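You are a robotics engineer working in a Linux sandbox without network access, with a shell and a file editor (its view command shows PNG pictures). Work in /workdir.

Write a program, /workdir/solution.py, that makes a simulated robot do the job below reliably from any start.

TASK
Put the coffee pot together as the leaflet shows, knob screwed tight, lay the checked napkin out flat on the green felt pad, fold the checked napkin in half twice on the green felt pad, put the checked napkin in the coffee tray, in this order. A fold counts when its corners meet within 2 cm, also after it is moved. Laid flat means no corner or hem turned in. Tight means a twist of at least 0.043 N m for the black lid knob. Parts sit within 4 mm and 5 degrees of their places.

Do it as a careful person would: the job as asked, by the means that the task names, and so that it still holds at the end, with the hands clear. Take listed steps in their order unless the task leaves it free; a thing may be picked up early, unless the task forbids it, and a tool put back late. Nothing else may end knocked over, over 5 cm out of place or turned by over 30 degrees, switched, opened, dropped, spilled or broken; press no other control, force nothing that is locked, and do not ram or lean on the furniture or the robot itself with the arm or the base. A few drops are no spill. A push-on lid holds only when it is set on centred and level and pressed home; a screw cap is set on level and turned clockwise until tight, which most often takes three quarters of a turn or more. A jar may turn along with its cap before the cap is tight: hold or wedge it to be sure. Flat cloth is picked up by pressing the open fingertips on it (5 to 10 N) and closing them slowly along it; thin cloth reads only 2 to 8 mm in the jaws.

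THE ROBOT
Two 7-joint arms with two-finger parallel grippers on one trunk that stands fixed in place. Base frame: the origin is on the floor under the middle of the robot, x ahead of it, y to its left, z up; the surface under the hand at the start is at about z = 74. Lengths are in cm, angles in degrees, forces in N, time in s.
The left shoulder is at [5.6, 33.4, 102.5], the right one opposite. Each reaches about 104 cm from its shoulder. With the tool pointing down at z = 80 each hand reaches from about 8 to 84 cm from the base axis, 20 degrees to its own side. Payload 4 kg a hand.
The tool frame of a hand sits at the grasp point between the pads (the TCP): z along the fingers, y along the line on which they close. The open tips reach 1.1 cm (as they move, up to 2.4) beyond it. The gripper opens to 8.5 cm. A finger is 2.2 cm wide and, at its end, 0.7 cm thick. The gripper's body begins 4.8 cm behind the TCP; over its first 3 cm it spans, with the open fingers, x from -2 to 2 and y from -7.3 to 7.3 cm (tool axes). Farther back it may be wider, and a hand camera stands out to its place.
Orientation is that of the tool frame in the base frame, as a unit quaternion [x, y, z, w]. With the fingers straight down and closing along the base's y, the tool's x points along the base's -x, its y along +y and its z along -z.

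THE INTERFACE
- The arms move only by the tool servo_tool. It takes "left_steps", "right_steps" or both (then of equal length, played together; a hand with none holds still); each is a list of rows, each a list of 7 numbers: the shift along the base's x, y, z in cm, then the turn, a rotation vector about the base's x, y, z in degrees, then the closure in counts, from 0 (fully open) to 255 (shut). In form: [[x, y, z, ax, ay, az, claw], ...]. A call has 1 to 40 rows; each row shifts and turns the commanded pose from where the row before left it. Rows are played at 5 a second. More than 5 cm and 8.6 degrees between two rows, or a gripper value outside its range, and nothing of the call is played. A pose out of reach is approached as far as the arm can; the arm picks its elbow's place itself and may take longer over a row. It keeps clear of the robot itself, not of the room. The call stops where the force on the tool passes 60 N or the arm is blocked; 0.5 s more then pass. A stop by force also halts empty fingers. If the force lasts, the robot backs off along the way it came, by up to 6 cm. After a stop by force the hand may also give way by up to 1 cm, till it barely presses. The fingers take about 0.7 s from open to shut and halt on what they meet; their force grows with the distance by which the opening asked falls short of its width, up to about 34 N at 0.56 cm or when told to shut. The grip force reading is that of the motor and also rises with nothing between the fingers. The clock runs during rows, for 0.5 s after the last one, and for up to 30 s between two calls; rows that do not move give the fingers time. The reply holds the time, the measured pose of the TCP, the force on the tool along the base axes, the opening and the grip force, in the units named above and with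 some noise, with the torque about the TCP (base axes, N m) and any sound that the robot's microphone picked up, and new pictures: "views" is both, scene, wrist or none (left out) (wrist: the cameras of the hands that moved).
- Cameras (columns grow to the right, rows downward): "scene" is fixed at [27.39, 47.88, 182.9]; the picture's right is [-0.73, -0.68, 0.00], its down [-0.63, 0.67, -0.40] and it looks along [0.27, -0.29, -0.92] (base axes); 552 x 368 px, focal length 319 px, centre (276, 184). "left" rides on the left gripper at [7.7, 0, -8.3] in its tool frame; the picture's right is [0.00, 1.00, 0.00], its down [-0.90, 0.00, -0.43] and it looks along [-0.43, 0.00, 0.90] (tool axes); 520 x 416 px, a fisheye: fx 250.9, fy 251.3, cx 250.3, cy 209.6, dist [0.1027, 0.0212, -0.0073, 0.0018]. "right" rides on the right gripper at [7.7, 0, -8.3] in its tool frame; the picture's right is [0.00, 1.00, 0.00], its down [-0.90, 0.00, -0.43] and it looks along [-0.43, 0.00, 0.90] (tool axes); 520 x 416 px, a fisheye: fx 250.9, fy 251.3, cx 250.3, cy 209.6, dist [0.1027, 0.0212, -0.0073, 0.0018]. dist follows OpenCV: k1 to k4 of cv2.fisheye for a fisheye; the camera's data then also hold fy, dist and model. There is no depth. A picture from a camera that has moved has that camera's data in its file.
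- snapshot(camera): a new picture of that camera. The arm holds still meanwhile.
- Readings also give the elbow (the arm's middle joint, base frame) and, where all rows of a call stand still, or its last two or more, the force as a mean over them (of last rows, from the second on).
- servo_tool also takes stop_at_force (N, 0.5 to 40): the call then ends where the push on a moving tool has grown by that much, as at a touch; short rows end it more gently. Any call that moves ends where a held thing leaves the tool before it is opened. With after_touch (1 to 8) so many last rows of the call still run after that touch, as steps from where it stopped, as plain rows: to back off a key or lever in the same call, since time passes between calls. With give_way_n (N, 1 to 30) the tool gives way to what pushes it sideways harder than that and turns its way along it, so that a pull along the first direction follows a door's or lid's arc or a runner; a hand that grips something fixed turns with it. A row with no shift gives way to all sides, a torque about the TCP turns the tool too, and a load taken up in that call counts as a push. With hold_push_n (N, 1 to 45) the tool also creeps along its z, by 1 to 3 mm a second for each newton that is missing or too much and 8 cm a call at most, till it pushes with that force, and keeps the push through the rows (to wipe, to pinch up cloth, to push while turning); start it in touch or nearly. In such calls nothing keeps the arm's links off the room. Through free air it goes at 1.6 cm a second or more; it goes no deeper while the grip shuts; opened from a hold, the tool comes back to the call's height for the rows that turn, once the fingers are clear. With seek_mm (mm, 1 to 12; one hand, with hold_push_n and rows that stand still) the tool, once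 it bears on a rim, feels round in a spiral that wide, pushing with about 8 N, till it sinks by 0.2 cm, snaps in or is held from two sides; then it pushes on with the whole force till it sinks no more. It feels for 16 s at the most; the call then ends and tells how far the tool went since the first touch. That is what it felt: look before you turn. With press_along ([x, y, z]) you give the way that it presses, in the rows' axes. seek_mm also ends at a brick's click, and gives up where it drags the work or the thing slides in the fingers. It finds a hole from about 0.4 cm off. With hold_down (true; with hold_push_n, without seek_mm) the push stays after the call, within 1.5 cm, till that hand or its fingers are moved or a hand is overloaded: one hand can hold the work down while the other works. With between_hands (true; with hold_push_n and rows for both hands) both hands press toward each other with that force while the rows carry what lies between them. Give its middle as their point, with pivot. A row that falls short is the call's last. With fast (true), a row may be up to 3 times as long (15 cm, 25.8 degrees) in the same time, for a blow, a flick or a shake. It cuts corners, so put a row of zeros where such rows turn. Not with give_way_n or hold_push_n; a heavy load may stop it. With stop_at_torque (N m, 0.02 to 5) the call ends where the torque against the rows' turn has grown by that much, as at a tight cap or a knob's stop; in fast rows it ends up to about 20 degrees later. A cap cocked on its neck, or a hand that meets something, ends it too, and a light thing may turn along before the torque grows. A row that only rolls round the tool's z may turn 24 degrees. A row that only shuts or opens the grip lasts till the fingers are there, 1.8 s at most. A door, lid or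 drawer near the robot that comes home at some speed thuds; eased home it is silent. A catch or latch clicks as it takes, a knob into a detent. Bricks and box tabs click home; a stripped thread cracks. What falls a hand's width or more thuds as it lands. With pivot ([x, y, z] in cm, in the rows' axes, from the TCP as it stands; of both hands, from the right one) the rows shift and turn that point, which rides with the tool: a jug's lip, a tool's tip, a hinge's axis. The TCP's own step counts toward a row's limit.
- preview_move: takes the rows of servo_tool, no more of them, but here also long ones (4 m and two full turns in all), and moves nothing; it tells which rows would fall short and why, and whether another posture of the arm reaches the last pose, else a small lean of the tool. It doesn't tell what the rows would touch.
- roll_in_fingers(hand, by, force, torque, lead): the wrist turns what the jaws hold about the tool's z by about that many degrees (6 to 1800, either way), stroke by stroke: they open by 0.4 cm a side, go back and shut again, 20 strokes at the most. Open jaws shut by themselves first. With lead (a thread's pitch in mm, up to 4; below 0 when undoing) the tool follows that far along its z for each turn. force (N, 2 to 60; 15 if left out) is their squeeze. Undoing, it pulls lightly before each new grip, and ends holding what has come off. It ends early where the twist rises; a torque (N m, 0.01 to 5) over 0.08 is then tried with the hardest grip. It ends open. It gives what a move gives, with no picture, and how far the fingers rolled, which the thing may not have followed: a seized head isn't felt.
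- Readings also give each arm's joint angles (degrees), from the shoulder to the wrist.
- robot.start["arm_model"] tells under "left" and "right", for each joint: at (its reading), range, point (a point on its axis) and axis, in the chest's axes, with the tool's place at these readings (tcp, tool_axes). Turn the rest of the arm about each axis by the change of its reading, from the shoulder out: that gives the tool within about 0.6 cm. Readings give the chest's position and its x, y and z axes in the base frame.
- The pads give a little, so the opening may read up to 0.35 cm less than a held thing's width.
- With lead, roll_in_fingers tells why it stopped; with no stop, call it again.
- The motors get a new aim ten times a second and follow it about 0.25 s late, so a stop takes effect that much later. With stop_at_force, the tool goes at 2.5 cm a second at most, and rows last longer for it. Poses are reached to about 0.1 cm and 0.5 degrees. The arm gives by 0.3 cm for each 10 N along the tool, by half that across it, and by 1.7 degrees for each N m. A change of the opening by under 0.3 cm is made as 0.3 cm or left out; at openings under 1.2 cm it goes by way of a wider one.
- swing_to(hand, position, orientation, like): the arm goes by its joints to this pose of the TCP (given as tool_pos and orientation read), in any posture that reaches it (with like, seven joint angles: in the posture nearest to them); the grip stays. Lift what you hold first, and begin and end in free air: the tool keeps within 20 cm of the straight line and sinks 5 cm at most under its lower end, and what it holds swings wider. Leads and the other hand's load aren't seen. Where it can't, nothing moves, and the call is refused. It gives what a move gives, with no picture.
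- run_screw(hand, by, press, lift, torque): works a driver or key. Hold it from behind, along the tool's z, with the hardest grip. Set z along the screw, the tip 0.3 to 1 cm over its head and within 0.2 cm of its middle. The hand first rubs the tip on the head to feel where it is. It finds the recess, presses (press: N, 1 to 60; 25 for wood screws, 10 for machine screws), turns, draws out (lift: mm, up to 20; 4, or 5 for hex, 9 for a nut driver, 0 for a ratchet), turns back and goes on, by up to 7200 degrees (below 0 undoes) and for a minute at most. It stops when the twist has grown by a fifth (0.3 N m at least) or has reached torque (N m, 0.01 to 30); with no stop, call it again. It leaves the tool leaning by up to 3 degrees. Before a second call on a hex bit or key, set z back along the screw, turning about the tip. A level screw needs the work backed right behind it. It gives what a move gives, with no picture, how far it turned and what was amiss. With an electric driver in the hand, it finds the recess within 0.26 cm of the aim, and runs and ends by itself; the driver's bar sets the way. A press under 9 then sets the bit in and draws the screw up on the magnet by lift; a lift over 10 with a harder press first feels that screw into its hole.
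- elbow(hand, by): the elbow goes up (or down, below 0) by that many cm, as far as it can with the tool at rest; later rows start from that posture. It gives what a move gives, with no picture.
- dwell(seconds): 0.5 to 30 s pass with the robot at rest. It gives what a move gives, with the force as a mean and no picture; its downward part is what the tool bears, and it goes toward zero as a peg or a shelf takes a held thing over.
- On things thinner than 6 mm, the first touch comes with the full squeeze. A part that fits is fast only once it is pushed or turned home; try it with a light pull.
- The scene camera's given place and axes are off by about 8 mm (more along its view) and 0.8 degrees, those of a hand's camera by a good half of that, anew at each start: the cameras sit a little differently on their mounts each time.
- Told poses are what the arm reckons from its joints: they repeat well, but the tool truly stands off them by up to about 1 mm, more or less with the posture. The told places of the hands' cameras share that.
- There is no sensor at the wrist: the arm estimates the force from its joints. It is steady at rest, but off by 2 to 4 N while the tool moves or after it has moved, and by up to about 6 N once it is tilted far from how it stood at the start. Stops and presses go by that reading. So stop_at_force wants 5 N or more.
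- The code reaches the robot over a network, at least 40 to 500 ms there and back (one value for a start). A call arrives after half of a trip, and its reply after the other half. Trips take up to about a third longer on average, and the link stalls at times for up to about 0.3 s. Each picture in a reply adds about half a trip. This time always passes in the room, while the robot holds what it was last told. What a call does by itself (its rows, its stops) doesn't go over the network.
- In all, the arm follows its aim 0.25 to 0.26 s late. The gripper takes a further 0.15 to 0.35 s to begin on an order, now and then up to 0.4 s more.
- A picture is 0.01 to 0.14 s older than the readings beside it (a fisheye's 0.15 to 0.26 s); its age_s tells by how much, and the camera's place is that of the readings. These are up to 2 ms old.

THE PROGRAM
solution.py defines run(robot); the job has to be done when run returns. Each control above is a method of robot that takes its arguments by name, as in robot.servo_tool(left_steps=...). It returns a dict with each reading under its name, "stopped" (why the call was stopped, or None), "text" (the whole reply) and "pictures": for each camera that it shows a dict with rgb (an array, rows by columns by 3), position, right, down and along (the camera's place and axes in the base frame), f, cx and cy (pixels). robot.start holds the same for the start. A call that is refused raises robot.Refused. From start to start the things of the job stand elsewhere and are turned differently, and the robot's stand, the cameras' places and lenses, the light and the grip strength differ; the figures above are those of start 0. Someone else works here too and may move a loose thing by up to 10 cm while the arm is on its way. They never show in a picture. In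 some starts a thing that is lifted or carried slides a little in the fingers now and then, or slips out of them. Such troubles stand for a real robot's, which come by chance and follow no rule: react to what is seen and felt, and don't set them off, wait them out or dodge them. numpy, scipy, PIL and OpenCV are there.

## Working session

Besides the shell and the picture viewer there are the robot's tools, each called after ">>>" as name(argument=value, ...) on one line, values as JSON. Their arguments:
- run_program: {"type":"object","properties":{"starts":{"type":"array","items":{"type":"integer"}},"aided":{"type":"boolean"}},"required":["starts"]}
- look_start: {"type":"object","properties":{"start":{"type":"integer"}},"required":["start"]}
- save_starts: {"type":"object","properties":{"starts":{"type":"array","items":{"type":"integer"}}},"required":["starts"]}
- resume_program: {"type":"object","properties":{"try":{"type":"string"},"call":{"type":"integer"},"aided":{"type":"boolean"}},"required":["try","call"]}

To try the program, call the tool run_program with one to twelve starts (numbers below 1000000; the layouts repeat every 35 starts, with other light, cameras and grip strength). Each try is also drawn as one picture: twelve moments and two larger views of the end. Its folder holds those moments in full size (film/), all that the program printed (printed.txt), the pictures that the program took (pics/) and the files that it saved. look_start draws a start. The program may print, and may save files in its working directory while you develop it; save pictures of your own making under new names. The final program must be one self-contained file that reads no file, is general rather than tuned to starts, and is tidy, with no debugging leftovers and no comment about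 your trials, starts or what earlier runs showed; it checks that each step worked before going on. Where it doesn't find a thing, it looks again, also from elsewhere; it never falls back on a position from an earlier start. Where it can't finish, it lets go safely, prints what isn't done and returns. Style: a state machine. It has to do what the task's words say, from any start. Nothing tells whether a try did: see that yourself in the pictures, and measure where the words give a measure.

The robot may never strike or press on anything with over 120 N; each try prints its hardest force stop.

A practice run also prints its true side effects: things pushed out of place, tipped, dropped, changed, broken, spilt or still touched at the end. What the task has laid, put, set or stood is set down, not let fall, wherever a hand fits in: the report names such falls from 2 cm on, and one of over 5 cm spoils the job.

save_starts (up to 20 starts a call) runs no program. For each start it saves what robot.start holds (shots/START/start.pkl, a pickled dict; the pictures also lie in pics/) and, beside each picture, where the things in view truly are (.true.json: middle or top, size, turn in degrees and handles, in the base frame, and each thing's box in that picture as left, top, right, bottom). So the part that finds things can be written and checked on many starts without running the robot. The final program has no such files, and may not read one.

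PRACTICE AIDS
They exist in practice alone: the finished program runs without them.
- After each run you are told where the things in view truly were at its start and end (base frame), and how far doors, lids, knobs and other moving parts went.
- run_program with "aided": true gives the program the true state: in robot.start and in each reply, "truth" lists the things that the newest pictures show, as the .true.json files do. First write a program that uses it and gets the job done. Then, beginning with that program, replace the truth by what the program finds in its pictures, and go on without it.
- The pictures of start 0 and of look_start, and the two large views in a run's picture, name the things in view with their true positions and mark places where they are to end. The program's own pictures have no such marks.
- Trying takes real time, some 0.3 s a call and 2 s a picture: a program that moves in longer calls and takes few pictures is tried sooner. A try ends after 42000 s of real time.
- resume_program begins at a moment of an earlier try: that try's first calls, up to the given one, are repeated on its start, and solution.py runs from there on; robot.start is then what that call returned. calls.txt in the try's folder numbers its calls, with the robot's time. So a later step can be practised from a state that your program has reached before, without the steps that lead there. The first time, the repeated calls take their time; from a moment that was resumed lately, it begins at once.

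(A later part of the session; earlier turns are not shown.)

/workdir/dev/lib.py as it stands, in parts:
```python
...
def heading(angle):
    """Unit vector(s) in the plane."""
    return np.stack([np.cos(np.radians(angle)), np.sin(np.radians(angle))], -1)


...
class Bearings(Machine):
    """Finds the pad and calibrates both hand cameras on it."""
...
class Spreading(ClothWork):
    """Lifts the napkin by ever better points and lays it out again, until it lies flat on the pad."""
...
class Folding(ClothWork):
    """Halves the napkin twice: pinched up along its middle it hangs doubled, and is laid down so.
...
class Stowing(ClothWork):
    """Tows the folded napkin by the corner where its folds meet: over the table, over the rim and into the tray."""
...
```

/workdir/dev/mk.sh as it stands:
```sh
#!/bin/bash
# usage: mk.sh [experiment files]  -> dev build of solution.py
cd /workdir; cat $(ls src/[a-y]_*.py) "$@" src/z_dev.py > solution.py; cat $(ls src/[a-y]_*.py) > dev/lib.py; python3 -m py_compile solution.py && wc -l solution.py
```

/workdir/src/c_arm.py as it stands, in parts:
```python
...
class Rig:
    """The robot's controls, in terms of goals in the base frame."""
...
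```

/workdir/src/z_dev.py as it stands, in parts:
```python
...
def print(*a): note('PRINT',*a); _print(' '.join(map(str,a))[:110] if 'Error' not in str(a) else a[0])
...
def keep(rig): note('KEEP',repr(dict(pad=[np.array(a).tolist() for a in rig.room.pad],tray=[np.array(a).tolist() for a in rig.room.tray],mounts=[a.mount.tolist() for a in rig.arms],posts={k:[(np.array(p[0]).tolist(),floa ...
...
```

```bash
cd /workdir; cat src/m_job.py
```

```text
# ---------------------------------------------------------------- the state machine

class Machine:
    """Each state is a method that does one step, checks it and returns the next state."""

    patience = 8

    def __init__(self, rig):
        self.rig, self.room = rig, rig.room
        self.visits = Counter()

    def run(self):
        """Runs from the state begin to the end; False where a state has been tried too often."""
        state = self.begin
        while state is not None:
            self.visits[state.__name__] += 1
            if self.visits[state.__name__] > self.patience:
                with contextlib.suppress(Trouble, self.rig.robot.Refused):
                    self.abandon()
                return False
            try:
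                state = state()
            except (Trouble, self.rig.robot.Refused) as trouble:
                print("%s: %s" % (state.__name__, trouble))
                state = self.recover
        return True

    def abandon(self):
        for arm in self.rig.arms:
            self.free_hand(arm)

    def raise_hand(self, arm, by):
        self.rig.move({arm: [arm.within_reach(arm.goal._replace(pos=arm.pos + by * UP))]}, step=1.5)

    def free_hand(self, arm):
        self.rig.grip(arm, min(arm.gap + 1.5, OPEN))
        self.raise_hand(arm, 8)

    def search_shift(self, state):
        """Nothing at first; then ever other and wider steps aside, for a state that looks for something."""
        return 4 * min(self.visits[state] - 1, 3) * heading(130 * self.visits[state])

    def sight_tray(self, near):
        arm = self.rig.right
        view = self.rig.look(arm, viewpoint(at(near, TABLE), 40, 0, (30, 0)))
        tray = find_tray(view, near, self.room.pad)
        self.room.tray = tray or self.room.tray
        return tray

    def rest_goal(self, arm):
        beside = 0.0 if self.room.pad is None else self.room.pad.centre[1]
        return Goal(np.array([48.0, beside + 36 * arm.side, TABLE + 34]), attitude(0, (14, 0)), OPEN)

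    def park(self, arm):
        if norm(arm.pos - self.rest_goal(arm).pos) > 2:
            self.rig.travel(arm, self.rest_goal(arm))
        if abs(arm.joints[2]) > 25:
            self.rig.swing(arm, self.rest_goal(arm))


class Bearings(Machine):
    """Finds the pad and calibrates both hand cameras on it."""

    duty = "finding the green pad"

    def begin(self):
        for arm in self.rig.arms:
            self.rig.swing(arm, self.rest_goal(arm))
        return self.seek_pad

    def recover(self):
        return self.begin

    def seek_pad(self):
        ahead = np.array([58.0, (0, 15, -15)[(self.visits["seek_pad"] - 1) % 3], TABLE])
        self.room.pad = find_pad(self.rig.look(self.rig.right, viewpoint(ahead, 44)))
        return self.seek_pad if self.room.pad is None else self.calibrate_camera

    def calibrate_camera(self):
        arm = self.rig.left if self.rig.right.mount.any() else self.rig.right
        middle = at(self.room.pad.centre, PAD_TOP)
        views = [self.rig.look(arm, viewpoint(middle, distance, yaw * arm.side, lean))
                 for distance, yaw, lean in ((34, 80, (8, 8 * arm.side)), (34, -70, (8, 0)), (42, 0, (14, 0)))]
        mount, pad, misfit = calibrate(views, find_pad(views[-1]) or self.room.pad)
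        if misfit > 0.1 or np.abs(mount).max() > 3:
            raise Trouble("the pad's edges do not fit")
        arm.mount, self.room.pad = mount, pad
        return self.seek_tray if arm is self.rig.right else None

    def seek_tray(self):
        if not self.sight_tray(self.room.pad.centre + [22, -32] + self.search_shift("seek_tray")):
            return self.seek_tray
        self.park(self.rig.right)
        return self.calibrate_camera


class Assembly(Machine):
    """Stacks the parts on the pot in the leaflet's order with the left hand, and screws the knob tight."""

    duty = "putting the coffee pot together"

    def __init__(self, rig):
        super().__init__(rig)
        self.arm = rig.left
        self.stack = [POT]
        self.feet = {}
        self.spout = heading(0)
        self.held = None
        self.sag = 0.0
        self.set_in = self.threaded = False

    @property
    def part(self):
        return LEAFLET[len(self.stack) - 1]

    @property
    def stack_top(self):
        return TABLE + max(part.seat + part.height for part in self.stack)

    def record(self, part, foot):
        self.feet[part] = foot
        self.room.posts[part.name] = [(foot, part.radius, foot[2] + part.height)]
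        if part is POT:
            self.room.posts[part.name] += [(foot[:2] + out * self.spout, 1.5, foot[2] + part.height)
                                           for out in (-8.7, -6.5, 6.5, 8.7)]

    def holding(self, part):
        return self.arm.asked_gap == SHUT and -0.3 < self.arm.gap - part.grasp.width < 0.5

    def held_pose(self):
        """The held part's foot and axis in the base frame."""
        foot, axis = self.held
        return self.arm.pos + self.arm.axes @ foot, self.arm.axes @ axis

    def note_held(self, foot, axis):
        self.held = (foot - self.arm.pos) @ self.arm.axes, axis @ self.arm.axes

    def carrying_goal(self, foot, yaw):
        """The goal that holds the part upright with its foot there."""
        axes = attitude(yaw)
        axis = axes @ self.held[1]
        axes = turn(unit(np.cross(axis, UP)) * np.degrees(np.arccos(np.clip(axis[2], -1, 1)))) @ axes
        return Goal(foot - axes @ self.held[0], axes, SHUT)

    def carry(self, part, foot, yaw):
        rim = self.held[0] + part.radius * unit(np.cross(at(heading(np.arange(0, 360, 30)), 0), self.held[1]))
        self.rig.travel(self.arm, self.carrying_goal(foot, yaw), rim, (part.name,), step=3)

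    def grasp_goal(self, part):
        """The most upright grasp of the part that the arm reaches with room around the hand."""
        foot, grasp, arm = self.feet[part], part.grasp, self.arm
        options = []
        for swing, side, tilt in itertools.product(range(-140, 141, 20), (1, -1), (0, 8, 16, 24)):
            yaw = bearing(arm.outward(foot)) + swing
            axes = attitude(yaw, tilt * heading(yaw))
            tips = foot + at(side * grasp.radius * heading(yaw + 90), part.height - grasp.depth + tilt / 90)
            goal = Goal(tips - tip_length(grasp.width) * axes[:, 2], axes, grasp.gap)
            room = self.room.clearance(arm.outline(goal), self.beneath(part))
            slack = arm.slack(goal._replace(pos=goal.pos + 4 * UP))
            options.append((min(room, 3) + 5 * min(slack, 0.3) - tilt / 16 - abs(swing) / 200, goal))
        return max(options, key=lambda option: option[0])[1]

    def beneath(self, part):
        """The names of the part and of those that it stands on."""
        return [other.name for other, foot in self.feet.items() if norm((foot - self.feet[part])[:2]) < 3]

    def sight(self, view, part, half):
        """Looks for the part around where it was; how far it has moved, or None if it is not there."""
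        foot = self.feet[part]
        sighting = find_part([view], part, foot, half, foot[2])
        note("sight", part.name, sighting.foot, sighting.quality)
        if sighting.quality < part.ring.least:
            return None
        self.record(part, sighting.foot)
        return norm(sighting.foot - foot)

    def take(self, part):
        """Grips the part, unless a look on the way shows that it stands elsewhere."""
        rig, arm = self.rig, self.arm
        goal = self.grasp_goal(part)
        grip = goal.pos - self.feet[part]
        on_table = self.feet[part][2] < TABLE + 1
        hovers = [Goal(part.height * UP - 4.5 * goal.axes[:, 2], goal.axes, OPEN),
                  goal._replace(pos=grip + (part.grasp.depth + 0.8) * UP)]
        for hover in hovers:
            hover = arm.within_reach(hover._replace(pos=self.feet[part] + hover.pos))
            if hover.gap == OPEN and (not on_table or self.room.clearance(arm.outline(hover), [part.name]) < 1.5):
                continue
            rig.travel(arm, hover if on_table else hover._replace(pos=hover.pos + 2.5 * UP))
            moved = self.sight(rig.picture(arm), part, 3) if on_table else 0
            if moved is None or moved > 0.7:
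                raise Trouble("the %s is not where it was" % part.name)
        goal = goal._replace(pos=self.feet[part] + grip)
        rig.go({arm: [goal._replace(pos=at(goal.pos, arm.pos[2] - 0.4)), goal]}, stop_at_force=10)
        rig.grip(arm, SHUT)
        if not self.holding(part):
            raise Trouble("the jaws read %.1f cm on the %s" % (arm.gap, part.name))
        across = (self.feet[part] - arm.pos) @ arm.axes[:, 1]
        self.note_held(self.feet[part] + arm.axes[:, 1] * (np.sign(across) * part.grasp.radius - across), UP)
        self.sag = sag_of(rig.picture(arm), part, self.held_pose()[0])
        note("gripped", part.name, arm.gap, "nominal", err(part, self.held_pose()[0] + part.height / 2 * UP, arm), self.sag)

    def lower(self, *feet):
        """Lowers the held part's foot through these places till it is borne; how far short it stopped."""
        arm = self.arm
        grip = arm.pos - self.held_pose()[0]
        for _ in range(2):
            ahead = [foot for foot in feet[:-1] if foot[2] < self.held_pose()[0][2]] + [feet[-1]]
            self.rig.move({arm: [Goal(foot + grip) for foot in ahead]}, step=0.3, stop_at_force=7)
            if self.held_pose()[0][2] - feet[-1][2] < 0.15:
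                break
        return self.held_pose()[0][2] - feet[-1][2]

    def let_go(self, part):
        foot = self.held_pose()[0]
        self.rig.grip(self.arm, part.grasp.width + 1.4)
        self.held = None
        self.record(part, foot)
        rise = part.grasp.depth + (3.5 if part is TAMPER else 1.5)
        self.raise_hand(self.arm, rise + 0.5)

    def look_down_on(self, part):
        target = at(self.feet[POT], max(self.stack_top, TABLE + part.seat + part.height))
        return self.rig.look(self.arm, viewpoint(target, 23, bearing(self.arm.outward(target))))

    # The states.

    def begin(self):
        return self.survey

    def recover(self):
        if self.held is not None and self.holding(self.part):
            return self.set_aside
        self.held = None
        self.free_hand(self.arm)
        if self.threaded:
            return self.screw
        near_stack = POT in self.feet and norm((self.arm.pos - self.feet[POT])[:2]) < 10
        return self.inspect if near_stack else self.survey

    def abandon(self):
        if self.held is not None and self.holding(self.part):
            self.set_aside()
        super().abandon()

    def survey(self):
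        middle = self.room.pad.centre + [0, 40]
        shift = 4 * heading(130 * self.visits["survey"]) * (self.visits["survey"] > 1)
        views = [self.rig.look(self.arm, viewpoint(at(middle + shift + offset, TABLE), 40, 0, lean))
                 for offset, lean in (((-8, -4), (14, 0)), ((10, -2), (25, 0)), ((0, 12), (14, 10)))]
        found = []
        for part in (POT, LID, CHAMBER, SIEVE, TAMPER, KNOB):
            if part in self.stack[1:]:
                continue
            shown = self.topmost if part is POT else part
            sighting = find_part(views, shown, middle, 32, TABLE + shown.seat * (part is POT), found)
            note("survey", part.name, sighting.foot, sighting.quality)
            if sighting.quality < shown.ring.least:
                if part in (POT, self.part):
                    return self.survey
                continue
            found.append((part, at(sighting.foot, TABLE if part is POT else self.room.ground(sighting.foot))))
            if part is POT:
                self.spout = spout_line(views, found[0][1])
                self.shift_stack(shown, sighting.foot)
            else:
                self.record(*found[-1])
        return self.measure_pot if len(self.stack) == 1 else self.pick

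    @property
    def topmost(self):
        return max(self.stack, key=lambda part: part.seat + part.height)

    def shift_stack(self, part, foot):
        """Follows the whole stack if one of its parts shows that it has been moved."""
        if POT not in self.feet:
            self.record(POT, foot)
        shift = at(foot - self.feet[part], 0)
        if norm(shift) > 0.6:
            for member in self.stack:
                self.record(member, self.feet[member] + shift)
        return norm(shift) > 0.6

    def measure_pot(self):
        moved = self.sight(self.look_down_on(POT), POT, 3)
        if moved is None:
            return self.survey
        return self.draw_pot if norm(self.overreach()) > 0.6 else self.pick

    def overreach(self):
        """The shift of the pot that lets an upright hand work on top of the stack."""
        top = Goal(at(self.feet[POT], TABLE + 26), attitude(0))
        return self.arm.within_reach(top).pos - top.pos

    def draw_pot(self):
        shift = self.overreach()
        self.take(POT)
        start = self.arm.pos + 0.6 * UP
        self.rig.move({self.arm: [Goal(start), Goal(start + shift + 0.5 * unit(shift))]}, step=0.5)
        self.lower(at(self.held_pose()[0], TABLE))
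        self.let_go(POT)
        self.record(POT, at(self.feet[POT], TABLE))
        return self.measure_pot

    def pick(self):
        if self.part not in self.feet:
            return self.survey
        self.take(self.part)
        self.rig.go({self.arm: [Goal(self.arm.pos + 2.5 * UP)]}, step=1)
        if self.part is KNOB and self.held[1][2] > -0.998:
            return self.set_aside
        return self.offer

    def set_aside(self):
        """Stands the part on the pad, to take it afresh."""
        spot = at(self.room.pad.centre + [-4, 4], PAD_TOP)
        self.carry(self.part, spot + 2 * UP, 0)
        self.lower(spot)
        self.let_go(self.part)
        self.record(self.part, spot)
        return self.survey

    def offer(self):
        """Holds the part just short of the stack, where one picture shows both."""
        part, outward = self.part, self.arm.outward(self.feet[POT])
        self.carry(part, at(self.feet[POT][:2] - 8.5 * outward, self.stack_top + 2.5), bearing(outward))
        if not self.holding(part):
            raise Trouble("the %s has slipped out" % part.name)
        view = self.rig.picture(self.arm)
        below = find_part([view], self.topmost, self.feet[self.topmost], 11, self.feet[self.topmost][2])
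        note("below", below.foot - self.feet[self.topmost], below.quality)
        if below.quality < self.topmost.ring.least:
            raise Trouble("the pot is not where it was")
        if self.shift_stack(self.topmost, below.foot):
            return self.set_aside if part is CHAMBER and norm(self.overreach()) > 0.6 else self.offer
        slid = sag_of(view, part, self.held_pose()[0]) - self.sag
        note("slid", slid)
        if slid > 0.3 and part is not KNOB:
            self.note_held(self.held_pose()[0] - slid * UP, UP)
        self.record(self.topmost, below.foot if self.topmost is not POT else (below.foot + self.feet[POT]) / 2)
        note("held", part.name, self.arm.gap, "nominal", err(part, self.held_pose()[0] + part.height / 2 * UP, self.arm))
        return self.start_thread if part is KNOB else self.seat

    def seat(self):
        """Enters the mouth below at its middle, and comes to rest on the pot's axis."""
        part, arm = self.part, self.arm
        mouth = at(self.feet[self.topmost], self.stack_top)
        over = self.carrying_goal(mouth + 2 * UP, bearing(arm.outward(mouth)))
        self.rig.go({arm: [over]}, step=2, rest=1)
        short = self.lower(mouth + 0.3 * UP, mouth - 0.3 * UP, at(self.feet[POT], TABLE + part.seat + 0.2),
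                           at(self.feet[POT], TABLE + part.seat))
        note("short", short)
        if short > (2.0 if part is TAMPER else 0.45):
            self.rig.move({arm: [over]}, step=1)
            return self.offer if self.visits["seat"] % 2 else self.set_aside
        self.let_go(part)
        self.set_in = True
        return self.inspect

    def inspect(self):
        """Looks whether the part sits in its place, or lies on top of the stack."""
        part = self.part
        view = self.look_down_on(part)
        shown = part._replace(ring=TAMPER_HEAD) if part is TAMPER else part
        seated = find_part([view], shown, self.feet[POT], 2, TABLE + part.seat)
        note("inspect", part.name, seated.foot - self.feet[POT], seated.quality, "ERR", err(part, seated.foot + part.height / 2 * UP))
        if self.set_in and seated.quality > shown.ring.least and norm((seated.foot - self.feet[POT])[:2]) < 0.35:
            self.record(part, seated.foot)
            self.stack.append(part)
            self.visits.clear()
            self.set_in = False
            return None if part is KNOB else self.pick
        self.set_in = False
        if self.threaded:
            return self.screw
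        atop = find_part([view], part, self.feet[POT], 5, self.stack_top)
        best = max(seated, atop, key=lambda sighting: sighting.quality)
        note("atop", atop.foot - self.feet[POT], atop.quality)
        if best.quality < part.ring.least:
            return self.survey
        self.record(part, best.foot)
        return self.pick

    def twist(self, angle, push):
        """Turns the knob clockwise while pressing, so that friction holds the lid."""
        count = int(angle / 12) + 1
        row = [0.0, 0.0, 0.0, *map(float, self.arm.axes[:, 2] * angle / count), counts(SHUT)]
        stopped = self.rig.play({self.arm: [[0.0] * 6 + [counts(SHUT)]] * 3 + [row] * count}, hold_push_n=push)
        if stopped:
            raise Trouble(stopped)

    def start_thread(self):
        """Sets the knob on the stud and gives it a first turn; it has caught if the lid then rises with it."""
        rig, arm, lid = self.rig, self.arm, self.feet[LID]
        over = self.carrying_goal(at(lid, self.stack_top + 1.5), bearing(arm.outward(lid)) + STROKE / 2)
        rig.go({arm: [over._replace(pos=at(arm.pos, over.pos[2])), over]}, step=2)
        rig.settle(arm, over)
        short = self.lower(at(lid, TABLE + KNOB.seat + THREAD))
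        note("short", short)
        if short > 0.2 or self.visits["start_thread"] > 1:
            rig.play({arm: [[0.0] * 6 + [counts(SHUT)]] * 3}, hold_push_n=6, seek_mm=3)
        self.twist(STROKE, 5)
        low, sag = arm.pos, sag_of(rig.picture(arm), LID, lid)
        rig.settle(arm, Goal(low + 0.7 * UP), step=0.5)
        risen = sag - sag_of(rig.picture(arm), LID, lid)
        note("risen", risen, arm.pos - low)
        if risen < 0.3:
            return self.offer
        rig.move({arm: [Goal(low + 0.1 * UP)]}, step=0.3)
        self.held, self.threaded = None, True
        return self.screw

    def screw(self):
        """Runs the knob down with a turn to spare, then presses harder: the lid slips only above the wanted twist."""
        rig, arm = self.rig, self.arm
        grip = at(self.feet[POT], TABLE + KNOB.seat + KNOB.height - 1.2 + tip_length(KNOB.grasp.width))
        middle, loose = bearing(arm.outward(grip)), KNOB.grasp.width + 1.7
        if norm(arm.pos - grip) > 2:
            rig.travel(arm, Goal(grip + 2.5 * UP, attitude(middle), loose))
        for angle, push in [(STROKE, 5)] * 6 + [(45, 12)] * 2:
            rig.grip(arm, loose)
            rig.move({arm: [Goal(grip + push / 15 * UP, attitude(middle + angle / 2))]})
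            rig.settle(arm, Goal(grip))
            rig.grip(arm, SHUT)
            if not self.holding(KNOB):
                self.threaded = False
                raise Trouble("the knob is not on the lid")
            self.twist(angle, push)
        self.note_held(at(grip, TABLE + KNOB.seat), UP)
        self.let_go(KNOB)
        self.set_in = True
        return self.inspect


STROKE = 220
THREAD = 0.3
```

```bash
cd /workdir; cat src/n_cloth.py
```

```text
# A pinch of cloth: the middle between the fingertips, the bearing along which they close, their opening, the roll
# that sets the finger behind that bearing a little lower, how far the wrist is to turn afterward, and the tilts
# toward the right of that bearing that are allowed.
Nip = namedtuple("Nip", "place across gap roll rotation tilts", defaults=(0.0, 0.0, (0, 12, -12, 24, -24, 36, -36)))

# For each arm, the goal at which it pinches and the goals that follow.
Plan = namedtuple("Plan", "merit pinches paths")


def fingertips_at(point, axes, gap):
    """The goal that has the middle between the fingertips over the point, and their edges at its height."""
    return Goal(point - tip_length(gap) * axes[:, 2] + np.abs(axes[2, :2]) @ [1.1, 0.5] * UP, axes, gap)


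class ClothWork(Machine):
    """The moves that the machines which handle the napkin share."""

    def __init__(self, rig):
        super().__init__(rig)
        self.pad = rig.room.pad

    def ease(self, arm, goal):
        """How well a goal suits the arm; below zero it is out of reach or too near something."""
        camera = (goal.pos + WRIST_AND_CAMERA @ goal.axes.T)[:, 2].min() - PAD_TOP
        return min(arm.slack(goal), self.room.clearance(arm.outline(goal)) - 1.0, camera - 1.0, 2.0)

    def apart(self, goals):
        """The room between the two arms at {arm: goal}, beyond what the robot keeps between its links."""
        if len(goals) < 2:
            return np.inf
        hands = [arm.outline(goal)[::2] for arm, goal in goals.items()]
        links = [np.concatenate([np.linspace(*ends, 12) for ends in itertools.pairwise(
            [arm.shoulder, *arm.forearm(goal), goal.pos - 14 * goal.axes[:, 2]])]) for arm, goal in goals.items()]
        return min(norm(hands[0][:, None] - hands[1]).min() - 2.3, norm(links[0][:, None] - links[1]).min() - 15)

    def pinch_options(self, arm, nip, sequel):
        """(merit, path) for each way in which the arm can make the nip and go on to the goals sequel(arm, goal)."""
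        ground = min(self.room.ground(nip.place + out * heading(nip.across)) for out in (-2.5, 2.5))
        for yaw, tilt in itertools.product((nip.across - 90, nip.across + 90), nip.tilts):
            lean = tilt * heading(nip.across - 90) + nip.roll * heading(nip.across)
            goal = fingertips_at(at(nip.place, ground + 0.05), attitude(yaw, lean), nip.gap)
            path = [goal, *sequel(arm, goal)]
            ease = min(arm.slack(goal._replace(pos=goal.pos + 3 * UP)), *(self.ease(arm, each) for each in path))
            wound = abs(arm.unwound(yaw, nip.place) + nip.rotation + 15 * arm.side)
            if ease > 0:
                yield ease - abs(tilt) / 12 - max(wound - 100, 0) / 15, path

    def plan_pinch(self, nips, sequel=lambda arm, goal: []):
        """The easiest Plan that begins with the pinches {arm: nip}; None if there is none."""
        best = None
        choices = itertools.product(*(self.pinch_options(arm, nip, sequel) for arm, nip in nips.items()))
        for merits, paths in sorted((tuple(zip(*choice)) for choice in choices), key=lambda choice: -sum(choice[0])):
            if best and sum(merits) + 4 < best.merit:
                break
            room = min(4, *(self.apart(dict(zip(nips, goals))) for goals in zip(*paths)))
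            if room > 0 and (not best or sum(merits) + room > best.merit):
                best = Plan(sum(merits) + room, *({arm: path[part] for arm, path in zip(nips, paths)} for part in (0, slice(1, None))))
        return best

    def holding_goal(self, arm, tips, yaw):
        """The most upright goal with the shut fingertips there that suits the arm."""
        leans = [np.zeros(2)] + [tilt * heading(way) for tilt in (12, 24, 36, 48) for way in range(0, 360, 45)]
        goals = [(norm(lean), fingertips_at(tips, attitude(yaw, lean), SHUT)) for lean in leans]
        return max(goals, key=lambda option: self.ease(arm, option[1]) - option[0] / 30)[1]

    def hover(self, goals):
        for arm in sorted(goals, key=lambda arm: norm(arm.pos[:2] - self.pad.centre)):
            self.rig.travel(arm, arm.within_reach(goals[arm]._replace(pos=goals[arm].pos + 6 * UP)))

    def pinch(self, goals, stages=1):
        """Presses the open fingertips on the cloth at {arm: goal}, shuts them slowly and lifts a little."""
        self.hover(goals)
        self.rig.move({arm: [goal._replace(pos=goal.pos + UP), goal] for arm, goal in goals.items()})
        for stage in reversed(range(stages)):
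            self.slide_fingers({arm: goal.gap * stage / stages for arm, goal in goals.items()}, 7)
        for _ in range(3):
            if not self.rig.move({arm: [Goal(goal.pos + 3 * UP)] for arm, goal in goals.items()}, step=1.5):
                break
        note("pinched", [arm.gap for arm in goals])
        self.check_hold(goals)

    def slide_fingers(self, gaps, push):
        """Brings the fingers to {arm: gap} while they press on the cloth."""
        for _ in range(4):
            rows = {arm: [[0.0, 0.0, -0.001 * bool(k), 0.0, 0.0, 0.0, counts(np.interp(k, [0, 6], [arm.gap, gap]))]
                          for k in range(9)] for arm, gap in gaps.items()}
            if not self.rig.play(rows, hold_push_n=push):
                break

    def check_hold(self, arms):
        if not all(0.015 < arm.gap < 1.5 for arm in arms):
            raise Trouble("the fingers do not hold the cloth")

    def bear(self, paths, **options):
        """Carries the cloth along {arm: goals}. Cloth that settles in the jaws stops the robot, though it is still held."""
        for _ in range(3):
            stopped = self.rig.move(paths, **options)
            self.check_hold(paths)
            if not stopped:
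                return
            if max(norm(arm.force) for arm in paths) > 12:
                break
            paths = {arm: path[int(np.argmin([norm(goal.pos - arm.pos) for goal in path])):] for arm, path in paths.items()}
            paths = {arm: path[-min(map(len, paths.values())):] for arm, path in paths.items()}
        raise Trouble(stopped)

    def release(self, arms, onward=np.zeros(2)):
        """Opens the fingers, with the lower one staying where it is, sweeps them onward and draws them back."""
        paths = {}
        for arm in arms:
            opened = arm.pos + 1.3 * arm.axes[2, 1] * arm.axes[:, 1]
            swept = opened + at(onward, 0)
            clear = swept - 4.5 * arm.axes[:, 2]
            paths[arm] = [arm.within_reach(Goal(pos, arm.axes, 2.8)) for pos in [opened] * 3 + [swept, clear, clear + 3 * UP]]
        for _ in range(3):
            if not self.rig.move(paths, step=1.5):
                break

    def look_at_cloth(self, centre, distance=42):
        self.park(self.rig.left)
        view = self.rig.look(self.rig.right, viewpoint(at(centre - [0.1 * distance, 0], PAD_TOP), distance, 0, (8, 0)))
        return Cloth(view, centre, self.room)

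    def recover(self):
        for arm in self.rig.arms:
            self.free_hand(arm)
        for arm in self.rig.arms:
            self.park(arm)
        return self.begin


class Spreading(ClothWork):
    """Lifts the napkin by ever better points and lays it out again, until it lies flat on the pad."""

    duty = "laying the napkin out flat on the pad"
    patience = 24

    def __init__(self, rig):
        super().__init__(rig)
        self.expected = self.pad.centre + [-5, -28]
        self.cloth = self.shape = self.plan = None
        self.misses = self.ironed = 0
        self.areas = []
        self.chance = np.random.default_rng(0)

    def nip_at(self, tip):
        """A pinch of the very tip, with one finger beside the cloth; after a miss, with both fingers on it."""
        inside, gap, roll = ((1.7, 4.2, 3.0), (3.2, 3.6, 0.0), (1.4, 5.0, 2.0), (4.2, 5.0, 0.0))[self.misses % 4]
        return Nip(tip.place + inside * heading(tip.inward), tip.inward, gap, roll)

    def worth(self, one, other):
        """How good two tips are to lift the napkin by: best are the two ends of one hem."""
        span = other.place - one.place
        beside = np.mean((self.cloth.cells - one.place) @ heading(bearing(span) + 90) > 0)
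        beside = min(beside, 1 - beside)
        if not 17 < norm(span) < 38 or beside > 0.3:
            return -np.inf
        corners = np.clip((np.array([one.likeness, other.likeness]) - 0.3) / 0.45, 0, 1)
        one_hem = corners.min() * (abs(one.stripes - other.stripes) == 1)
        return (corners.sum() + 0.5 * one_hem - 1.5 * beside + min(norm(span), 30) / 30 + 0.3 * abs(unit(span)[1])
                - (one.place[0] + other.place[0]) / 400 + 0.2 * self.misses * self.chance.normal())

    def plan_lay(self, one, other):
        """The pinches of two tips, and how far each hand then turns for the napkin to trail toward the robot."""
        for left, right in sorted(((one, other), (other, one)), key=lambda pair: -pair[0].place[1]):
            swing = wrap(90 - bearing(left.place - right.place))
            turned_over = (self.cloth.centre - right.place) @ heading(-swing) > 0
            nips = {self.rig.left: self.nip_at(left), self.rig.right: self.nip_at(right)}
            rotations = {arm: swing - turned_over * np.clip(2 * wrap(nip.across + swing), -80, 80) for arm, nip in nips.items()}
            nips = {arm: nip._replace(rotation=rotations[arm]) for arm, nip in nips.items()}
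            if abs(swing) < 115 and (plan := self.plan_pinch(nips)):
                note("plan", swing, turned_over)
                return plan.pinches, rotations
        return None

    # The states.

    def begin(self):
        return self.assess

    def assess(self):
        self.cloth = cloth = self.look_at_cloth(self.expected)
        astray = norm(cloth.centre - self.expected)
        self.expected = cloth.centre
        if astray > (15 if cloth.whole else 4):
            return self.assess
        self.shape = shape = cloth.quadrangle()
        note("CLOTH area", cloth.area, "open", TRUTH.get("checked napkin", {}).get("lies_open"), shape.hems, shape.missing, shape.waviness, TRUTH.get("checked napkin", {}).get("own_corners"))
        if np.abs(shape.hems - SIDE).max() < 1.5 and shape.waviness < 1.6 and shape.missing.max() < 3.5:
            if self.pad.beyond(shape.corners).max() > -1.3 or abs(shape.yaw) > 5:
                return self.square_up
            if self.ironed and shape.missing.max() < 0.9 and shape.waviness < 1.0:
                return None
            if self.ironed < 2:
                return self.iron
        self.ironed = 0
        self.areas.append(cloth.area)
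        stuck = len(self.areas) > 2 and max(self.areas[-2:]) < min(self.areas[-3] + 40, 0.7 * SIDE ** 2)
        if cloth.area > 0.31 * SIDE ** 2 and not stuck:
            pairs = [(self.worth(*pair), pair) for pair in itertools.combinations(cloth.tips(), 2)]
            for worth, pair in sorted(pairs, key=lambda option: -option[0]):
                self.plan = np.isfinite(worth) and self.plan_lay(*pair)
                if self.plan:
                    note("PAIR", min(t.likeness for t in pair) > .55, *pair)
                    return self.lay_by_two
        self.areas.clear()
        return self.lay_by_one

    def lay_by_one(self):
        """Hangs the napkin from one tip, which undoes its tangles, and draws it out along the pad."""
        arm = self.rig.right
        for tip in sorted(self.cloth.tips(), key=lambda tip: -max(tip.likeness, 0.5) + (self.misses > 1) * self.chance.normal()):
            rotation = wrap(-90 - tip.inward, 180)
            if plan := self.plan_pinch({arm: self.nip_at(tip)._replace(rotation=rotation)}):
                break
        else:
            raise Trouble("no tip of the napkin is within reach")
        note("ONE", tip)
        self.misses += 1
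        self.pinch(plan.pinches)
        yaw = yaw_and_lean(arm.axes)[0] + rotation
        end = at(self.pad.centre + [-3, 14], PAD_TOP + 1)
        way = [at(tip.place, PAD_TOP + 36), end + [0, -45, 46], end + [0, -22, 23], end]
        self.bear({arm: [self.holding_goal(arm, tips, yaw) for tips in way[:2]]}, rest=3)
        self.bear({arm: [self.holding_goal(arm, tips, yaw) for tips in way[2:]]}, step=3.5)
        self.release([arm])
        self.expected, self.misses = end[:2] + [0, -18], 0
        return self.assess

    def lay_by_two(self):
        """Hangs the napkin from two tips, pulls it taut, and draws it onto the pad over the table's edge."""
        def abreast(*stations):
            return {arm: [self.holding_goal(arm, at(self.pad.centre + [x, arm.side * width / 2 - 0.7], PAD_TOP + z), yaws[arm])
                          for x, z in stations] for arm in goals}

        def reached():
            return norm(np.subtract(*(arm.pos + tip_length(SHUT) * arm.axes[:, 2] for arm in goals)))

        rig, (goals, rotations) = self.rig, self.plan
        self.misses += 1
        self.pinch(goals)
        self.expected = self.pad.centre
        yaws = {arm: arm.unwound(yaw_and_lean(arm.axes)[0], arm.pos) for arm in goals}
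        middle = (rig.left.pos + rig.right.pos) / 2
        width, edge = max(reached() - 2, 17), -self.pad.size[0] / 2 - TABLE_MARGIN
        self.bear({arm: [arm.within_reach(Goal(at(0.95 * arm.pos + 0.05 * middle, PAD_TOP + 14), arm.axes))] for arm in goals})
        yaws = {arm: np.clip(yaw + rotations[arm] + 15 * arm.side, -135, 135) - 15 * arm.side for arm, yaw in yaws.items()}
        self.bear(abreast((-8, 37)), rest=2)
        rig.move({rig.right: [Goal(rig.right.pos + [0, width - 42, 0])]}, step=0.4, stop_at_force=7)
        width = reached() - 0.6
        note("STRETCH", width + 0.6, rig.left.force, rig.right.force)
        self.check_hold(goals)
        self.bear(abreast((edge - 4, 36), (edge - 4, 19)), step=3, rest=3)
        self.bear(abreast((edge + 14, 7), (13.5, 1)), step=2.5)
        self.release(goals)
        self.misses = 0
        return self.assess

    def square_up(self):
        """Presses lightly with both hands, and so slides the napkin straight and to the middle of the pad."""
        rig, shape = self.rig, self.shape
        paths = {}
        for arm in rig.arms:
            poses = np.linspace([*shape.centre, shape.yaw], [*self.pad.centre + [0, -1], self.pad.yaw], 4)
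            paths[arm] = [fingertips_at(at(pose[:2] + 10 * arm.side * heading(pose[2] + 90), PAD_TOP + 0.15),
                                        attitude(pose[2]), SHUT) for pose in poses]
        self.hover({arm: path[0] for arm, path in paths.items()})
        rig.move({arm: [Goal(path[0].pos + UP), path[0]] for arm, path in paths.items()})
        rig.move({arm: [path[0]] * 3 + path for arm, path in paths.items()}, step=0.8, hold_push_n=3)
        rig.move({arm: [Goal(arm.pos + 5 * UP)] for arm in paths})
        self.expected = self.pad.centre
        return self.assess

    def iron(self):
        """Strokes each corner out toward its tip, while the other hand pins the napkin near the opposite corner."""
        centre = self.shape.centre
        for diagonal in ([3, 1], [2, 0]):
            paths = {}
            for arm, corner in zip(self.rig.arms, self.shape.corners[diagonal]):
                inward = unit(centre - corner)
                goal = self.holding_goal(arm, at(corner, PAD_TOP), wrap(bearing(inward) + 90, 180))
                pin = [(7, 1.5), (7, -0.25), (7, -0.25), (7, -0.25), (7, 1.5)]
                stroke = [(7, 1.5), (7, 0.15), (-1.5, 0.15), (-1.5, 3), (7, 3)]
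                paths[arm] = [goal._replace(pos=goal.pos + at(inside * inward, height))
                              for inside, height in (pin + stroke if arm.side > 0 else stroke + pin)]
            self.hover({arm: path[1] for arm, path in paths.items()})
            self.rig.move(paths, step=1.5)
        self.ironed += 1
        return self.assess
```

```bash
cd /workdir; cat src/o_fold.py src/y_run.py src/z_dev.py; cat dev/ed.py dev/lg.sh dev/tr.sh dev/t_plan.py dev/t_p2.py dev/t_seq.py
```

```text
class Folding(ClothWork):
    """Halves the napkin twice: pinched up along its middle it hangs doubled, and is laid down so.

    The folds come to lie on the right and on the far side, so that the corner where they meet points to the tray.
    """

    duty = "folding the napkin twice"

    def plan_halving(self, middles, fold, way):
        """Lifts the napkin by the middles {arm: place} of two sides, and lays it along the bearing way up to the place fold."""
        def sequel(arm, goal):
            end = fold + swing[:2, :2] @ (nips[arm].place - centre)
            return [arm.within_reach(Goal(goal.pos + 12 * UP, goal.axes, SHUT))] + [
                fingertips_at(at(end - back * heading(way), PAD_TOP + height), swing @ goal.axes, SHUT)
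                for back, height in ((24, 16.5), (23.5, 15), (14.5, 11.7), (2.5, 0.6))]

        centre = np.mean(list(middles.values()), 0)
        across = way - wrap(way + 90 - bearing(np.subtract(*middles.values())), 180)
        swing = turn((way - across) * UP)
        nips = {arm: Nip(middle + 2.7 * unit(centre - middle), across, 5.3) for arm, middle in middles.items()}
        hanging = fold - 24 * heading(way) + np.linspace(-0.5, 0.5, 15)[:, None] * (swing[:2, :2] @ np.subtract(*middles.values()))
        return self.plan_pinch(nips, sequel) if self.room.clearance(at(hanging, PAD_TOP + 5)) > 3 else None

    def halve(self, middles, layings):
        """Carries out the easiest of the layings (fold, way), with either hand at either middle."""
        options = [(plan, way) for fold, way in layings for arms in itertools.permutations(self.rig.arms)
                   if (plan := self.plan_halving(dict(zip(arms, middles)), fold, way))]
        if not options:
            raise Trouble("the napkin's middle is out of reach")
        plan, way = max(options, key=lambda option: option[0].merit)
        note("PLAN", way, plan.merit, [(a.name, np.r_[yaw_and_lean(g.axes)].round()) for a, g in plan.pinches.items()])
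        self.pinch(plan.pinches, 3)
        self.bear({arm: path[:2] for arm, path in plan.paths.items()}, step=1.5, rest=4)
        shot(self.rig, self.rig.left, "hang")
        self.bear({arm: path[2:] for arm, path in plan.paths.items()}, step=1.5)
        shot(self.rig, self.rig.left, "down")
        self.release(plan.paths, 3 * heading(way))

    def strips(self):
        """The places on the pad where the halved napkin may be laid."""
        for yaw, ahead, aside in itertools.product((0, 8, -8, 16, -16), (-2.5, -0.5), (-9, -6.5, -4)):
            strip = Rectangle(self.pad.place([ahead, aside]), yaw, np.array([SIDE, SIDE / 2]))
            if self.pad.beyond(strip.corners).max() < -0.4:
                yield strip

    # The states.

    def begin(self):
        return self.fold_once

    def fold_once(self):
        shape = self.look_at_cloth(self.pad.centre).quadrangle()
        report("FLAT", shape)
        self.halve(shape.middles[[3, 1]], [(strip.place([0, -SIDE / 4]), strip.yaw - 90) for strip in self.strips()])
        return self.fold_twice

    def fold_twice(self):
        shape = self.look_at_cloth(self.pad.place([-1, -6])).quadrangle()
        report("FOLD1", shape)
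        self.halve(shape.middles[[2, 0]], [(self.pad.place([8, -6]), 0)])
        return self.check

    def check(self):
        report("FOLD2", self.look_at_cloth(self.pad.place([0, -6]), 28).quadrangle())


class Stowing(ClothWork):
    """Tows the folded napkin by the corner where its folds meet: over the table, over the rim and into the tray."""

    duty = "putting the napkin in the tray"

    def __init__(self, rig):
        super().__init__(rig)
        self.arm = rig.right

    def tow_path(self, goal, outward, final):
        """Goals from this one, with the held corner pointing outward, to the tray's corner at the bearing final."""
        tray, start = self.room.tray, (goal.pos + tip_length(goal.gap) * goal.axes[:, 2])[:2]
        end = tray.centre + 8.8 * heading(final)
        yaw, lean = yaw_and_lean(goal.axes)
        last_lean = yaw_and_lean(self.holding_goal(self.arm, at(end, TRAY_FLOOR + 0.6), yaw + final - outward).axes)[1]
        controls = np.array([start, start + 8 * heading(outward), tray.centre - 25 * heading(final), end])
        tail, path = start - 9 * heading(outward), []
        for share in np.linspace(0, 1, 17)[1:]:
            place = np.array([1, 3, 3, 1]) * share ** np.arange(4) * (1 - share) ** np.arange(3, -1, -1) @ controls
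            tail = place - 9 * unit(place - tail)
            axes = attitude(yaw + bearing(place - tail) - outward, lean + share * (last_lean - lean))
            path.append(fingertips_at(at(place, TABLE + np.interp(tray.beyond(place), [6, 14], [5.5, 3])), axes, SHUT))
        return path + [fingertips_at(at(end, TRAY_FLOOR + 0.6), axes, SHUT)]

    # The states.

    def begin(self):
        return self.tow

    def tow(self):
        arm = self.arm
        self.sight_tray(self.room.tray.centre)
        shape = self.look_at_cloth(self.pad.place([0, -6]), 28).quadrangle()
        outward, tray = shape.yaw - 45, self.room.tray
        final = wrap(tray.yaw + 45 + 42, 90) - 42
        nip = Nip(shape.corners[1] - 3 * heading(outward), outward + 90, 3.6, rotation=final - outward, tilts=(0, 12, 24))
        plan = self.plan_pinch({arm: nip}, lambda arm, goal: self.tow_path(goal, outward, final))
        if not plan:
            raise Trouble("the tray is out of reach")
        note("PLAN", final, plan.merit, [np.r_[yaw_and_lean(g.axes)].round() for g in (plan.pinches[arm], plan.paths[arm][-1])])
        self.pinch(plan.pinches, 2)
        self.bear({arm: plan.paths[arm][:-1]}, step=1.5)
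        shot(self.rig, arm, "towed")
        self.rig.look(self.rig.left, viewpoint(at(tray.centre, TABLE), 60, -60, 42 * heading(-60)))
        self.bear({arm: plan.paths[arm][-1:]}, step=1)
        self.release([arm])
        return self.check

    def check(self):
        self.raise_hand(self.arm, 8)
        self.park(self.rig.left)
        self.sight_tray(self.room.tray.centre)
        c = NAP(); note("TRAY", norm(c[:, None] - c).max(), c)


def run(robot):
    rig = Rig(robot)
    for machine in (Bearings(rig), Assembly(rig)):
        if not machine.run():
            print("Not done:", machine.duty)
            return


# ---- development only
import pickle as _pk, time as _tm, traceback as _tb
_LOG=[]; _F=open('log.txt','w'); _T0=_tm.time(); TRUTH={}; _CLK=[0]
def note(*a):
    s=' '.join(np.array2string(x,precision=2,suppress_small=True,max_line_width=300).replace('\n','') if isinstance(x,np.ndarray) else f'{x:.2f}' if isinstance(x,float) else str(x) for x in a)
    _F.write(f'[{_CLK[0]:.0f}|{_tm.time()-_T0:.0f}] '+s+'\n'); _F.flush()
class _Spy:
    def __init__(s,r):
        s._r=r; s.Refused=r.Refused; s.start=dict(r.start); s.n=0
        if 'left_tool_pos' not in s.start: s.start.update(r.dwell(seconds=.5)); s.n=1
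        if 'arm_model' not in s.start: s.start['arm_model']=_MODEL
        s._truth(s.start)
    def _truth(s,r):
        t=r.get('truth')
        if isinstance(t,dict): t=t.get('things')
        for a in t or []: TRUTH[a['name']]=a
    def __getattr__(s,k):
        f=getattr(s._r,k)
        def g(**kw):
            r=f(**kw); s.n+=1; s._truth(r)
            if k!='snapshot' and 'clock' in r:
                _CLK[0]=r['clock']
                hs=[h for h in('left','right') if h+'_steps' in kw or kw.get('hand')==h] or ['left','right']
                note(f'   #{s.n}',k,{a:b for a,b in kw.items() if 'steps' not in a and a not in('orientation','like','position','hand')} or '',*[f"|{h[0]} {r[h+'_tool_pos']} F{r[h+'_contact_force']} T{r[h+'_torque'][2]} g{r[h+'_finger_gap']} q{np.round(r[h+'_joint angles']).astype(int).tolist()}" for h in hs],('STOP '+r['stopped'][:90]) if r['stopped'] else '',
                  ' / '.join(l for l in r['text'].split('\n') if not l.startswith(('left','right','clock','chest','truth')))[:400])
            return r
        return g
_pic=Rig.picture
def _picture(s,arm):
    v=_pic(s,arm); import sys
    f=sys._getframe(1); tag=[]
    while f and len(tag)<4: tag.append(f.f_code.co_name); f=f.f_back
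    d=dict(v.__dict__); d['tool']=tuple(v.tool); d.pop('free'); d['rgb']=cv2.imencode('.png',v.rgb)[1]
    _LOG.append(dict(view=d,arm=arm.name,mount=arm.mount.copy(),tag=getattr(s,'tag',None) or '<'.join(tag),truth=dict(TRUTH),call=s.robot.n)); note(f'   #{s.robot.n} pic',len(_LOG)-1,arm.name,_LOG[-1]['tag'])
    return v
Rig.picture=_picture
_NAMES={'pot':'blue enamel pot','filter chamber':'filter chamber','tamper':'coffee tamper','water sieve':'water sieve','lid':'enamel lid','knob':'black lid knob'}
def err(part,centre,arm=None):
    t=TRUTH.get(_NAMES[part.name]); return None if t is None else np.r_[(centre-t['centre'])@(np.eye(3) if arm is None else arm.axes),t['tilt']]
def _wrap(cls):
    import functools
    r=cls.run
    class C(Counter):
        def __setitem__(s,k,v): note('STATE',k,v); Counter.__setitem__(s,k,v)
    def run(s): s.visits=C(); return r(s)
    cls.run=run
_wrap(Machine)
_print=print
def print(*a): note('PRINT',*a); _print(' '.join(map(str,a))[:110] if 'Error' not in str(a) else a[0])
_run=run
def run(robot):
    try: _run(_Spy(robot))
    except Exception: note(_tb.format_exc()); print(_tb.format_exc()[-600:])
    finally: _pk.dump(_LOG,open('log.pkl','wb')); note('end'); _F.flush()
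_MODEL={'left': {'point': [[6.0, 33.0, -12.84], [5.62, 33.38, 0.0], [13.08, 41.57, 17.9], [20.69, 48.84, 36.13], [36.96, 36.12, 33.21], [45.36, 29.88, 31.55], [45.38, 29.89, 14.81]], 'tcp': [45.4, 29.91, 0.6]}, 'right': {'point': [[6.0, -33.0, -12.84], [6.3, -33.45, 0.0], [11.54, -30.74, 20.2], [15.99, -27.03, 40.44], [29.9, -12.36, 35.34], [37.18, -5.12, 32.73], [37.25, -5.12, 15.98]], 'tcp': [37.31, -5.14, 1.78]}}
def keep(rig): note('KEEP',repr(dict(pad=[np.array(a).tolist() for a in rig.room.pad],tray=[np.array(a).tolist() for a in rig.room.tray],mounts=[a.mount.tolist() for a in rig.arms],posts={k:[(np.array(p[0]).tolist(),float(p[1]),float(p[2])) for p in v] for k,v in rig.room.posts.items()})))
def report(what,shape):
    c=np.array(TRUTH.get('checked napkin',{}).get('own_corners',np.zeros((4,3)))); d=np.sort(norm(c[:,None]-c)[np.triu_indices(4,1)])
    note(what,'gaps',d[:2] if what=='FOLD1' else d[-1],'hems',shape.hems,'miss',shape.missing,shape.waviness,c)
def NAP(): return np.array(TRUTH.get('checked napkin',{}).get('own_corners',np.zeros((4,3))))
def shot(rig,arm,what):
    rig.tag='trial'; rig.picture(arm); rig.tag=None; c=NAP(); note('TRIAL',what,[a.gap for a in rig.arms],c)
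def sub(f,*pairs):
    p='/workdir/src/'+f; s=open(p).read()
    for a,b in zip(pairs[::2],pairs[1::2]):
        if s.count(a)!=1: print('!!',f,s.count(a),'matches for',a[:70])
        s=s.replace(a,b)
    open(p,'w').write(s)
def cut(f,a,b,new):
    p='/workdir/src/'+f; s=open(p).read(); i=s.index(a); j=s.index(b,i+1) if b else len(s)
    open(p,'w').write(s[:i]+new+s[j:])
#!/bin/bash
# compact log: lg.sh run [width]
grep -v ' pic ' /workdir/runs/$1/log.txt -h | sed -e 's/servo_tool//; s/ q\[[^]]*\]//g; s/|[0-9]*\] */] /; s/, /,/g; s/  */ /g' -e "s/'//g" | cut -c1-${2:-200}
#!/bin/bash
cd /workdir; for r in $(ls -d runs/$1*); do dev/lg.sh ${r#runs/} 230 | grep -E '\] (TRIAL|FOLD|TRAY|pinched|PRINT)|STOP|^<run|Error' | sed 's/np.float64//g'; done; cd dev; python3 t_side.py $1
from ld import *
import pickle,json
class FR:
    def __init__(s,n): s.start=pickle.load(open(f'/workdir/shots/{n}/start.pkl','rb'))
def rigof(n):
    rig=Rig(FR(n)); T={}
    for f in glob.glob(f'/workdir/shots/{n}/pics/*.true.json'):
        j=json.load(open(f)); j=j['things'] if isinstance(j,dict) else j
        for a in j: T[a['name']]=a
    r=rig.room; r.pad=Rectangle(np.array(T['green felt pad']['top'][:2]),0,np.array([39,38.5])); t=T['coffee tray']; r.tray=Rectangle(np.array(t.get('top',t.get('centre'))[:2]),t['yaw'],TRAY_SIZE)
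    t=T.get('blue enamel pot') or dict(centre=r.pad.centre+[7,25],yaw=0); c=np.array(t['centre'][:2])
    r.posts['pot']=[(c,5.5,86.),(c,4.6,94),(c,1.5,97)]+[(c+o*heading(t['yaw']),1.5,86.) for o in(-8.7,-6.5,6.5,8.7)]
    return rig
if __name__=='__main__':
  for n in range(0,20,2):
    rig=rigof(n); M=ClothWork(rig); L,R=rig.arms; p=rig.room.pad.centre
    near,far=p+[-14,-16.6],p+[1.6,-16.6]
    W=Nip(far+1.5*heading(135),225,6.2,0,(-2,)); out=[]
    for nip in (Nip(near+2*heading(45),135,6),Nip(near+[1.5,2.5],90,3.5),Nip(near+[1,1.6],0,4)):
        g=M.pinch_goals({L:nip,R:W}); out.append(g and ([np.round(np.r_[yaw_and_lean(x.axes)]).astype(int).tolist() for x in g.values()],round(float(M.apart(g)),1)))
    print(n,p,out)
from t_plan import *
import time,builtins
class Done(Exception): pass
def nt(*a):
    if a[0]=='PLAN': print('  ',round(a[1]),round(a[2],1),str(a[3]).replace('array','').replace(' ','').replace('.,',',').replace("'",''),end=''); raise Done
builtins.note=nt
for n in range(20):
    rig=rigof(n); p=rig.room.pad.centre; print('\n',n,p,end=''); t=time.time()
    for cls,f,c,size in((Folding,'fold_once',[0,-.7],[31.2,31.2]),(Folding,'fold_twice',[-1,-6],[31.2,15.6]),(Stowing,'tow',[0,-6],[15.6,15.6])):
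        if n>8 and cls is Folding: continue
        M=cls(rig); q=Quadrangle(Rectangle(p+c,0,np.array(size)).corners,0,0,0)
        M.look_at_cloth=lambda *a:type('C',(),dict(quadrangle=lambda s:q))(); M.sight_tray=lambda *a:1; builtins.report=lambda *a:0
        try: getattr(M,f)()
        except Done: pass
        except Trouble as e: print(' FAIL',f,end='')
    print(' t',round(time.time()-t),end='')
from ld import *
def padof(v): return Rectangle(np.array(v.truth['green felt pad']['top'][:2]),0,np.array([39,38.5]))
def roomof(v):
    r=Room(); r.pad=padof(v); t=v.truth['coffee tray']; r.tray=Rectangle(np.array(t.get('top',t.get('centre'))[:2]),t['yaw'],TRAY_SIZE); return r
def clothof(v): return Cloth(v,np.array(v.truth['checked napkin']['centre'][:2]),roomof(v))
def draw(v,half=25,cell=.255,centre=None,outline=True):
    t=v.truth['checked napkin']; ch=Chart(t['centre'] if centre is None else centre,half,cell)
    im=disp(v.colours(at(ch.xy,74.5))[0])
    def px(p): i,j=im.shape[0]-1-(np.asarray(p)[:2]-ch.corner)/ch.cell; return int(round(j)),int(round(i))
    if outline:
        try:
            c=clothof(v)
            for p in c.outline[::3]: cv2.circle(im,px(p),0,(255,255,0))
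        except Trouble: pass
    for k,c in enumerate(t['own_corners']):
        p=px(v.on_plane(v.project(np.array(c)),74.5)); cv2.circle(im,p,3,(0,0,255),1); cv2.putText(im,str(k),(p[0]+4,p[1]+10),0,.4,(0,0,255),1)
    return label(im,f"{v.run[4:]} #{v.call} {t['lies_open']}"),px
if __name__=='__main__':
    rows=[[draw(v)[0] for v in load(r) if 'look_at_cloth' in v.tag][int(sys.argv[1]):int(sys.argv[2])] for r in runs(*sys.argv[3:])]
    n=max(map(len,rows)); mont([im for r in rows for im in r+[rows[0][0]*0]*(n-len(r))],'/workdir/dev/o.png',n,1)
```

```bash
cd /workdir; cat > dev/x_cloth.py <<'E'


def fake_pot(rig):
    t=TRUTH['blue enamel pot']; c=np.array(t['centre'][:2])
    rig.room.posts['pot']=[(c,5.5,86.),(c,4.6,94),(c,1.5,97)]+[(c+o*heading(t['yaw']),1.5,86.) for o in(-8.7,-6.5,6.5,8.7)]
def run(robot):
    rig=Rig(robot); Bearings(rig).run(); fake_pot(rig); keep(rig)
    Spreading.patience=12; Folding.patience=Stowing.patience=2
    for m in (Spreading,Folding,Stowing):
        ok=m(rig).run(); print(m.__name__,ok)
        if not ok: break
E
dev/mk.sh dev/x_cloth.py; cat dev/ld.py dev/t_side.py dev/t_one.py; du -sh runs; df -h /workdir | tail -1
```

```text
1729 solution.py
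import pickle,glob,sys
sys.path.insert(0,'/workdir/dev')
import builtins; builtins.note=lambda *a:None
from lib import *
import lib
from mont import mont
np.set_printoptions(precision=2,suppress=True,linewidth=200)
def load(run):
    out=[]
    for i,d in enumerate(pickle.load(open(run+'/log.pkl','rb'))):
        v=View.__new__(View); v.__dict__.update(d['view']); v.rgb=cv2.imdecode(v.rgb,1); v.tool=Goal(*v.tool); v.mount=d['mount']; v.mask_hand(4 if d['mount'].any() else 20)
        v.tag,v.truth,v.arm,v.i,v.call,v.run=d['tag'],d['truth'],d['arm'],i,d['call'],run.split('/')[-1]; out.append(v)
    return out
def runs(*pre): return [r for p in pre for r in sorted(glob.glob(f'/workdir/runs/{p}*' if '_' not in p else f'/workdir/runs/{p}'),key=lambda s:int(s.split('start')[-1]))]
def label(im,s,y=12): im=np.ascontiguousarray(im); cv2.putText(im,s,(3,y),0,.45,(0,0,0),3); cv2.putText(im,s,(3,y),0,.45,(255,255,0),1); return im

def loadcal(run):
    V=load(run); M=pickle.load(open('/workdir/dev/mounts.pkl','rb'))
    for v in V:
        if not v.mount.any(): v.remount(M[run.split('start')[-1],v.arm][0]); v.mask_hand(4)
    return V
def disp(a): return np.ascontiguousarray(np.clip(a,0,255).astype(np.uint8)[::-1,::-1])
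from t_seq import *
V=[v for r in runs(*sys.argv[1:]) for v in sorted(load(r)[1:],key=lambda v:v.tag!="trial") if v.tag!="x"]
mont([v.rgb[130:370,110:390] if v.tag=='trial' else draw(v,14,.1,outline=False)[0][20:260] for v in V],'/workdir/dev/o.png',5,1.1)
from t_seq import *
ims=[draw(v,24,.16,outline=False)[0] for r in runs(*sys.argv[3:]) for v in [v for v in load(r) if 'look_at_cloth' in v.tag or 'stow' in v.tag or 'tray' in v.tag and 'seek' not in v.tag][int(sys.argv[1]):int(sys.argv[2])]]
mont(ims,'/workdir/dev/o.png',min(5,len(ims)),1)
1.7G	runs
/dev/vda        252G  3.1G   79G   4% /
```

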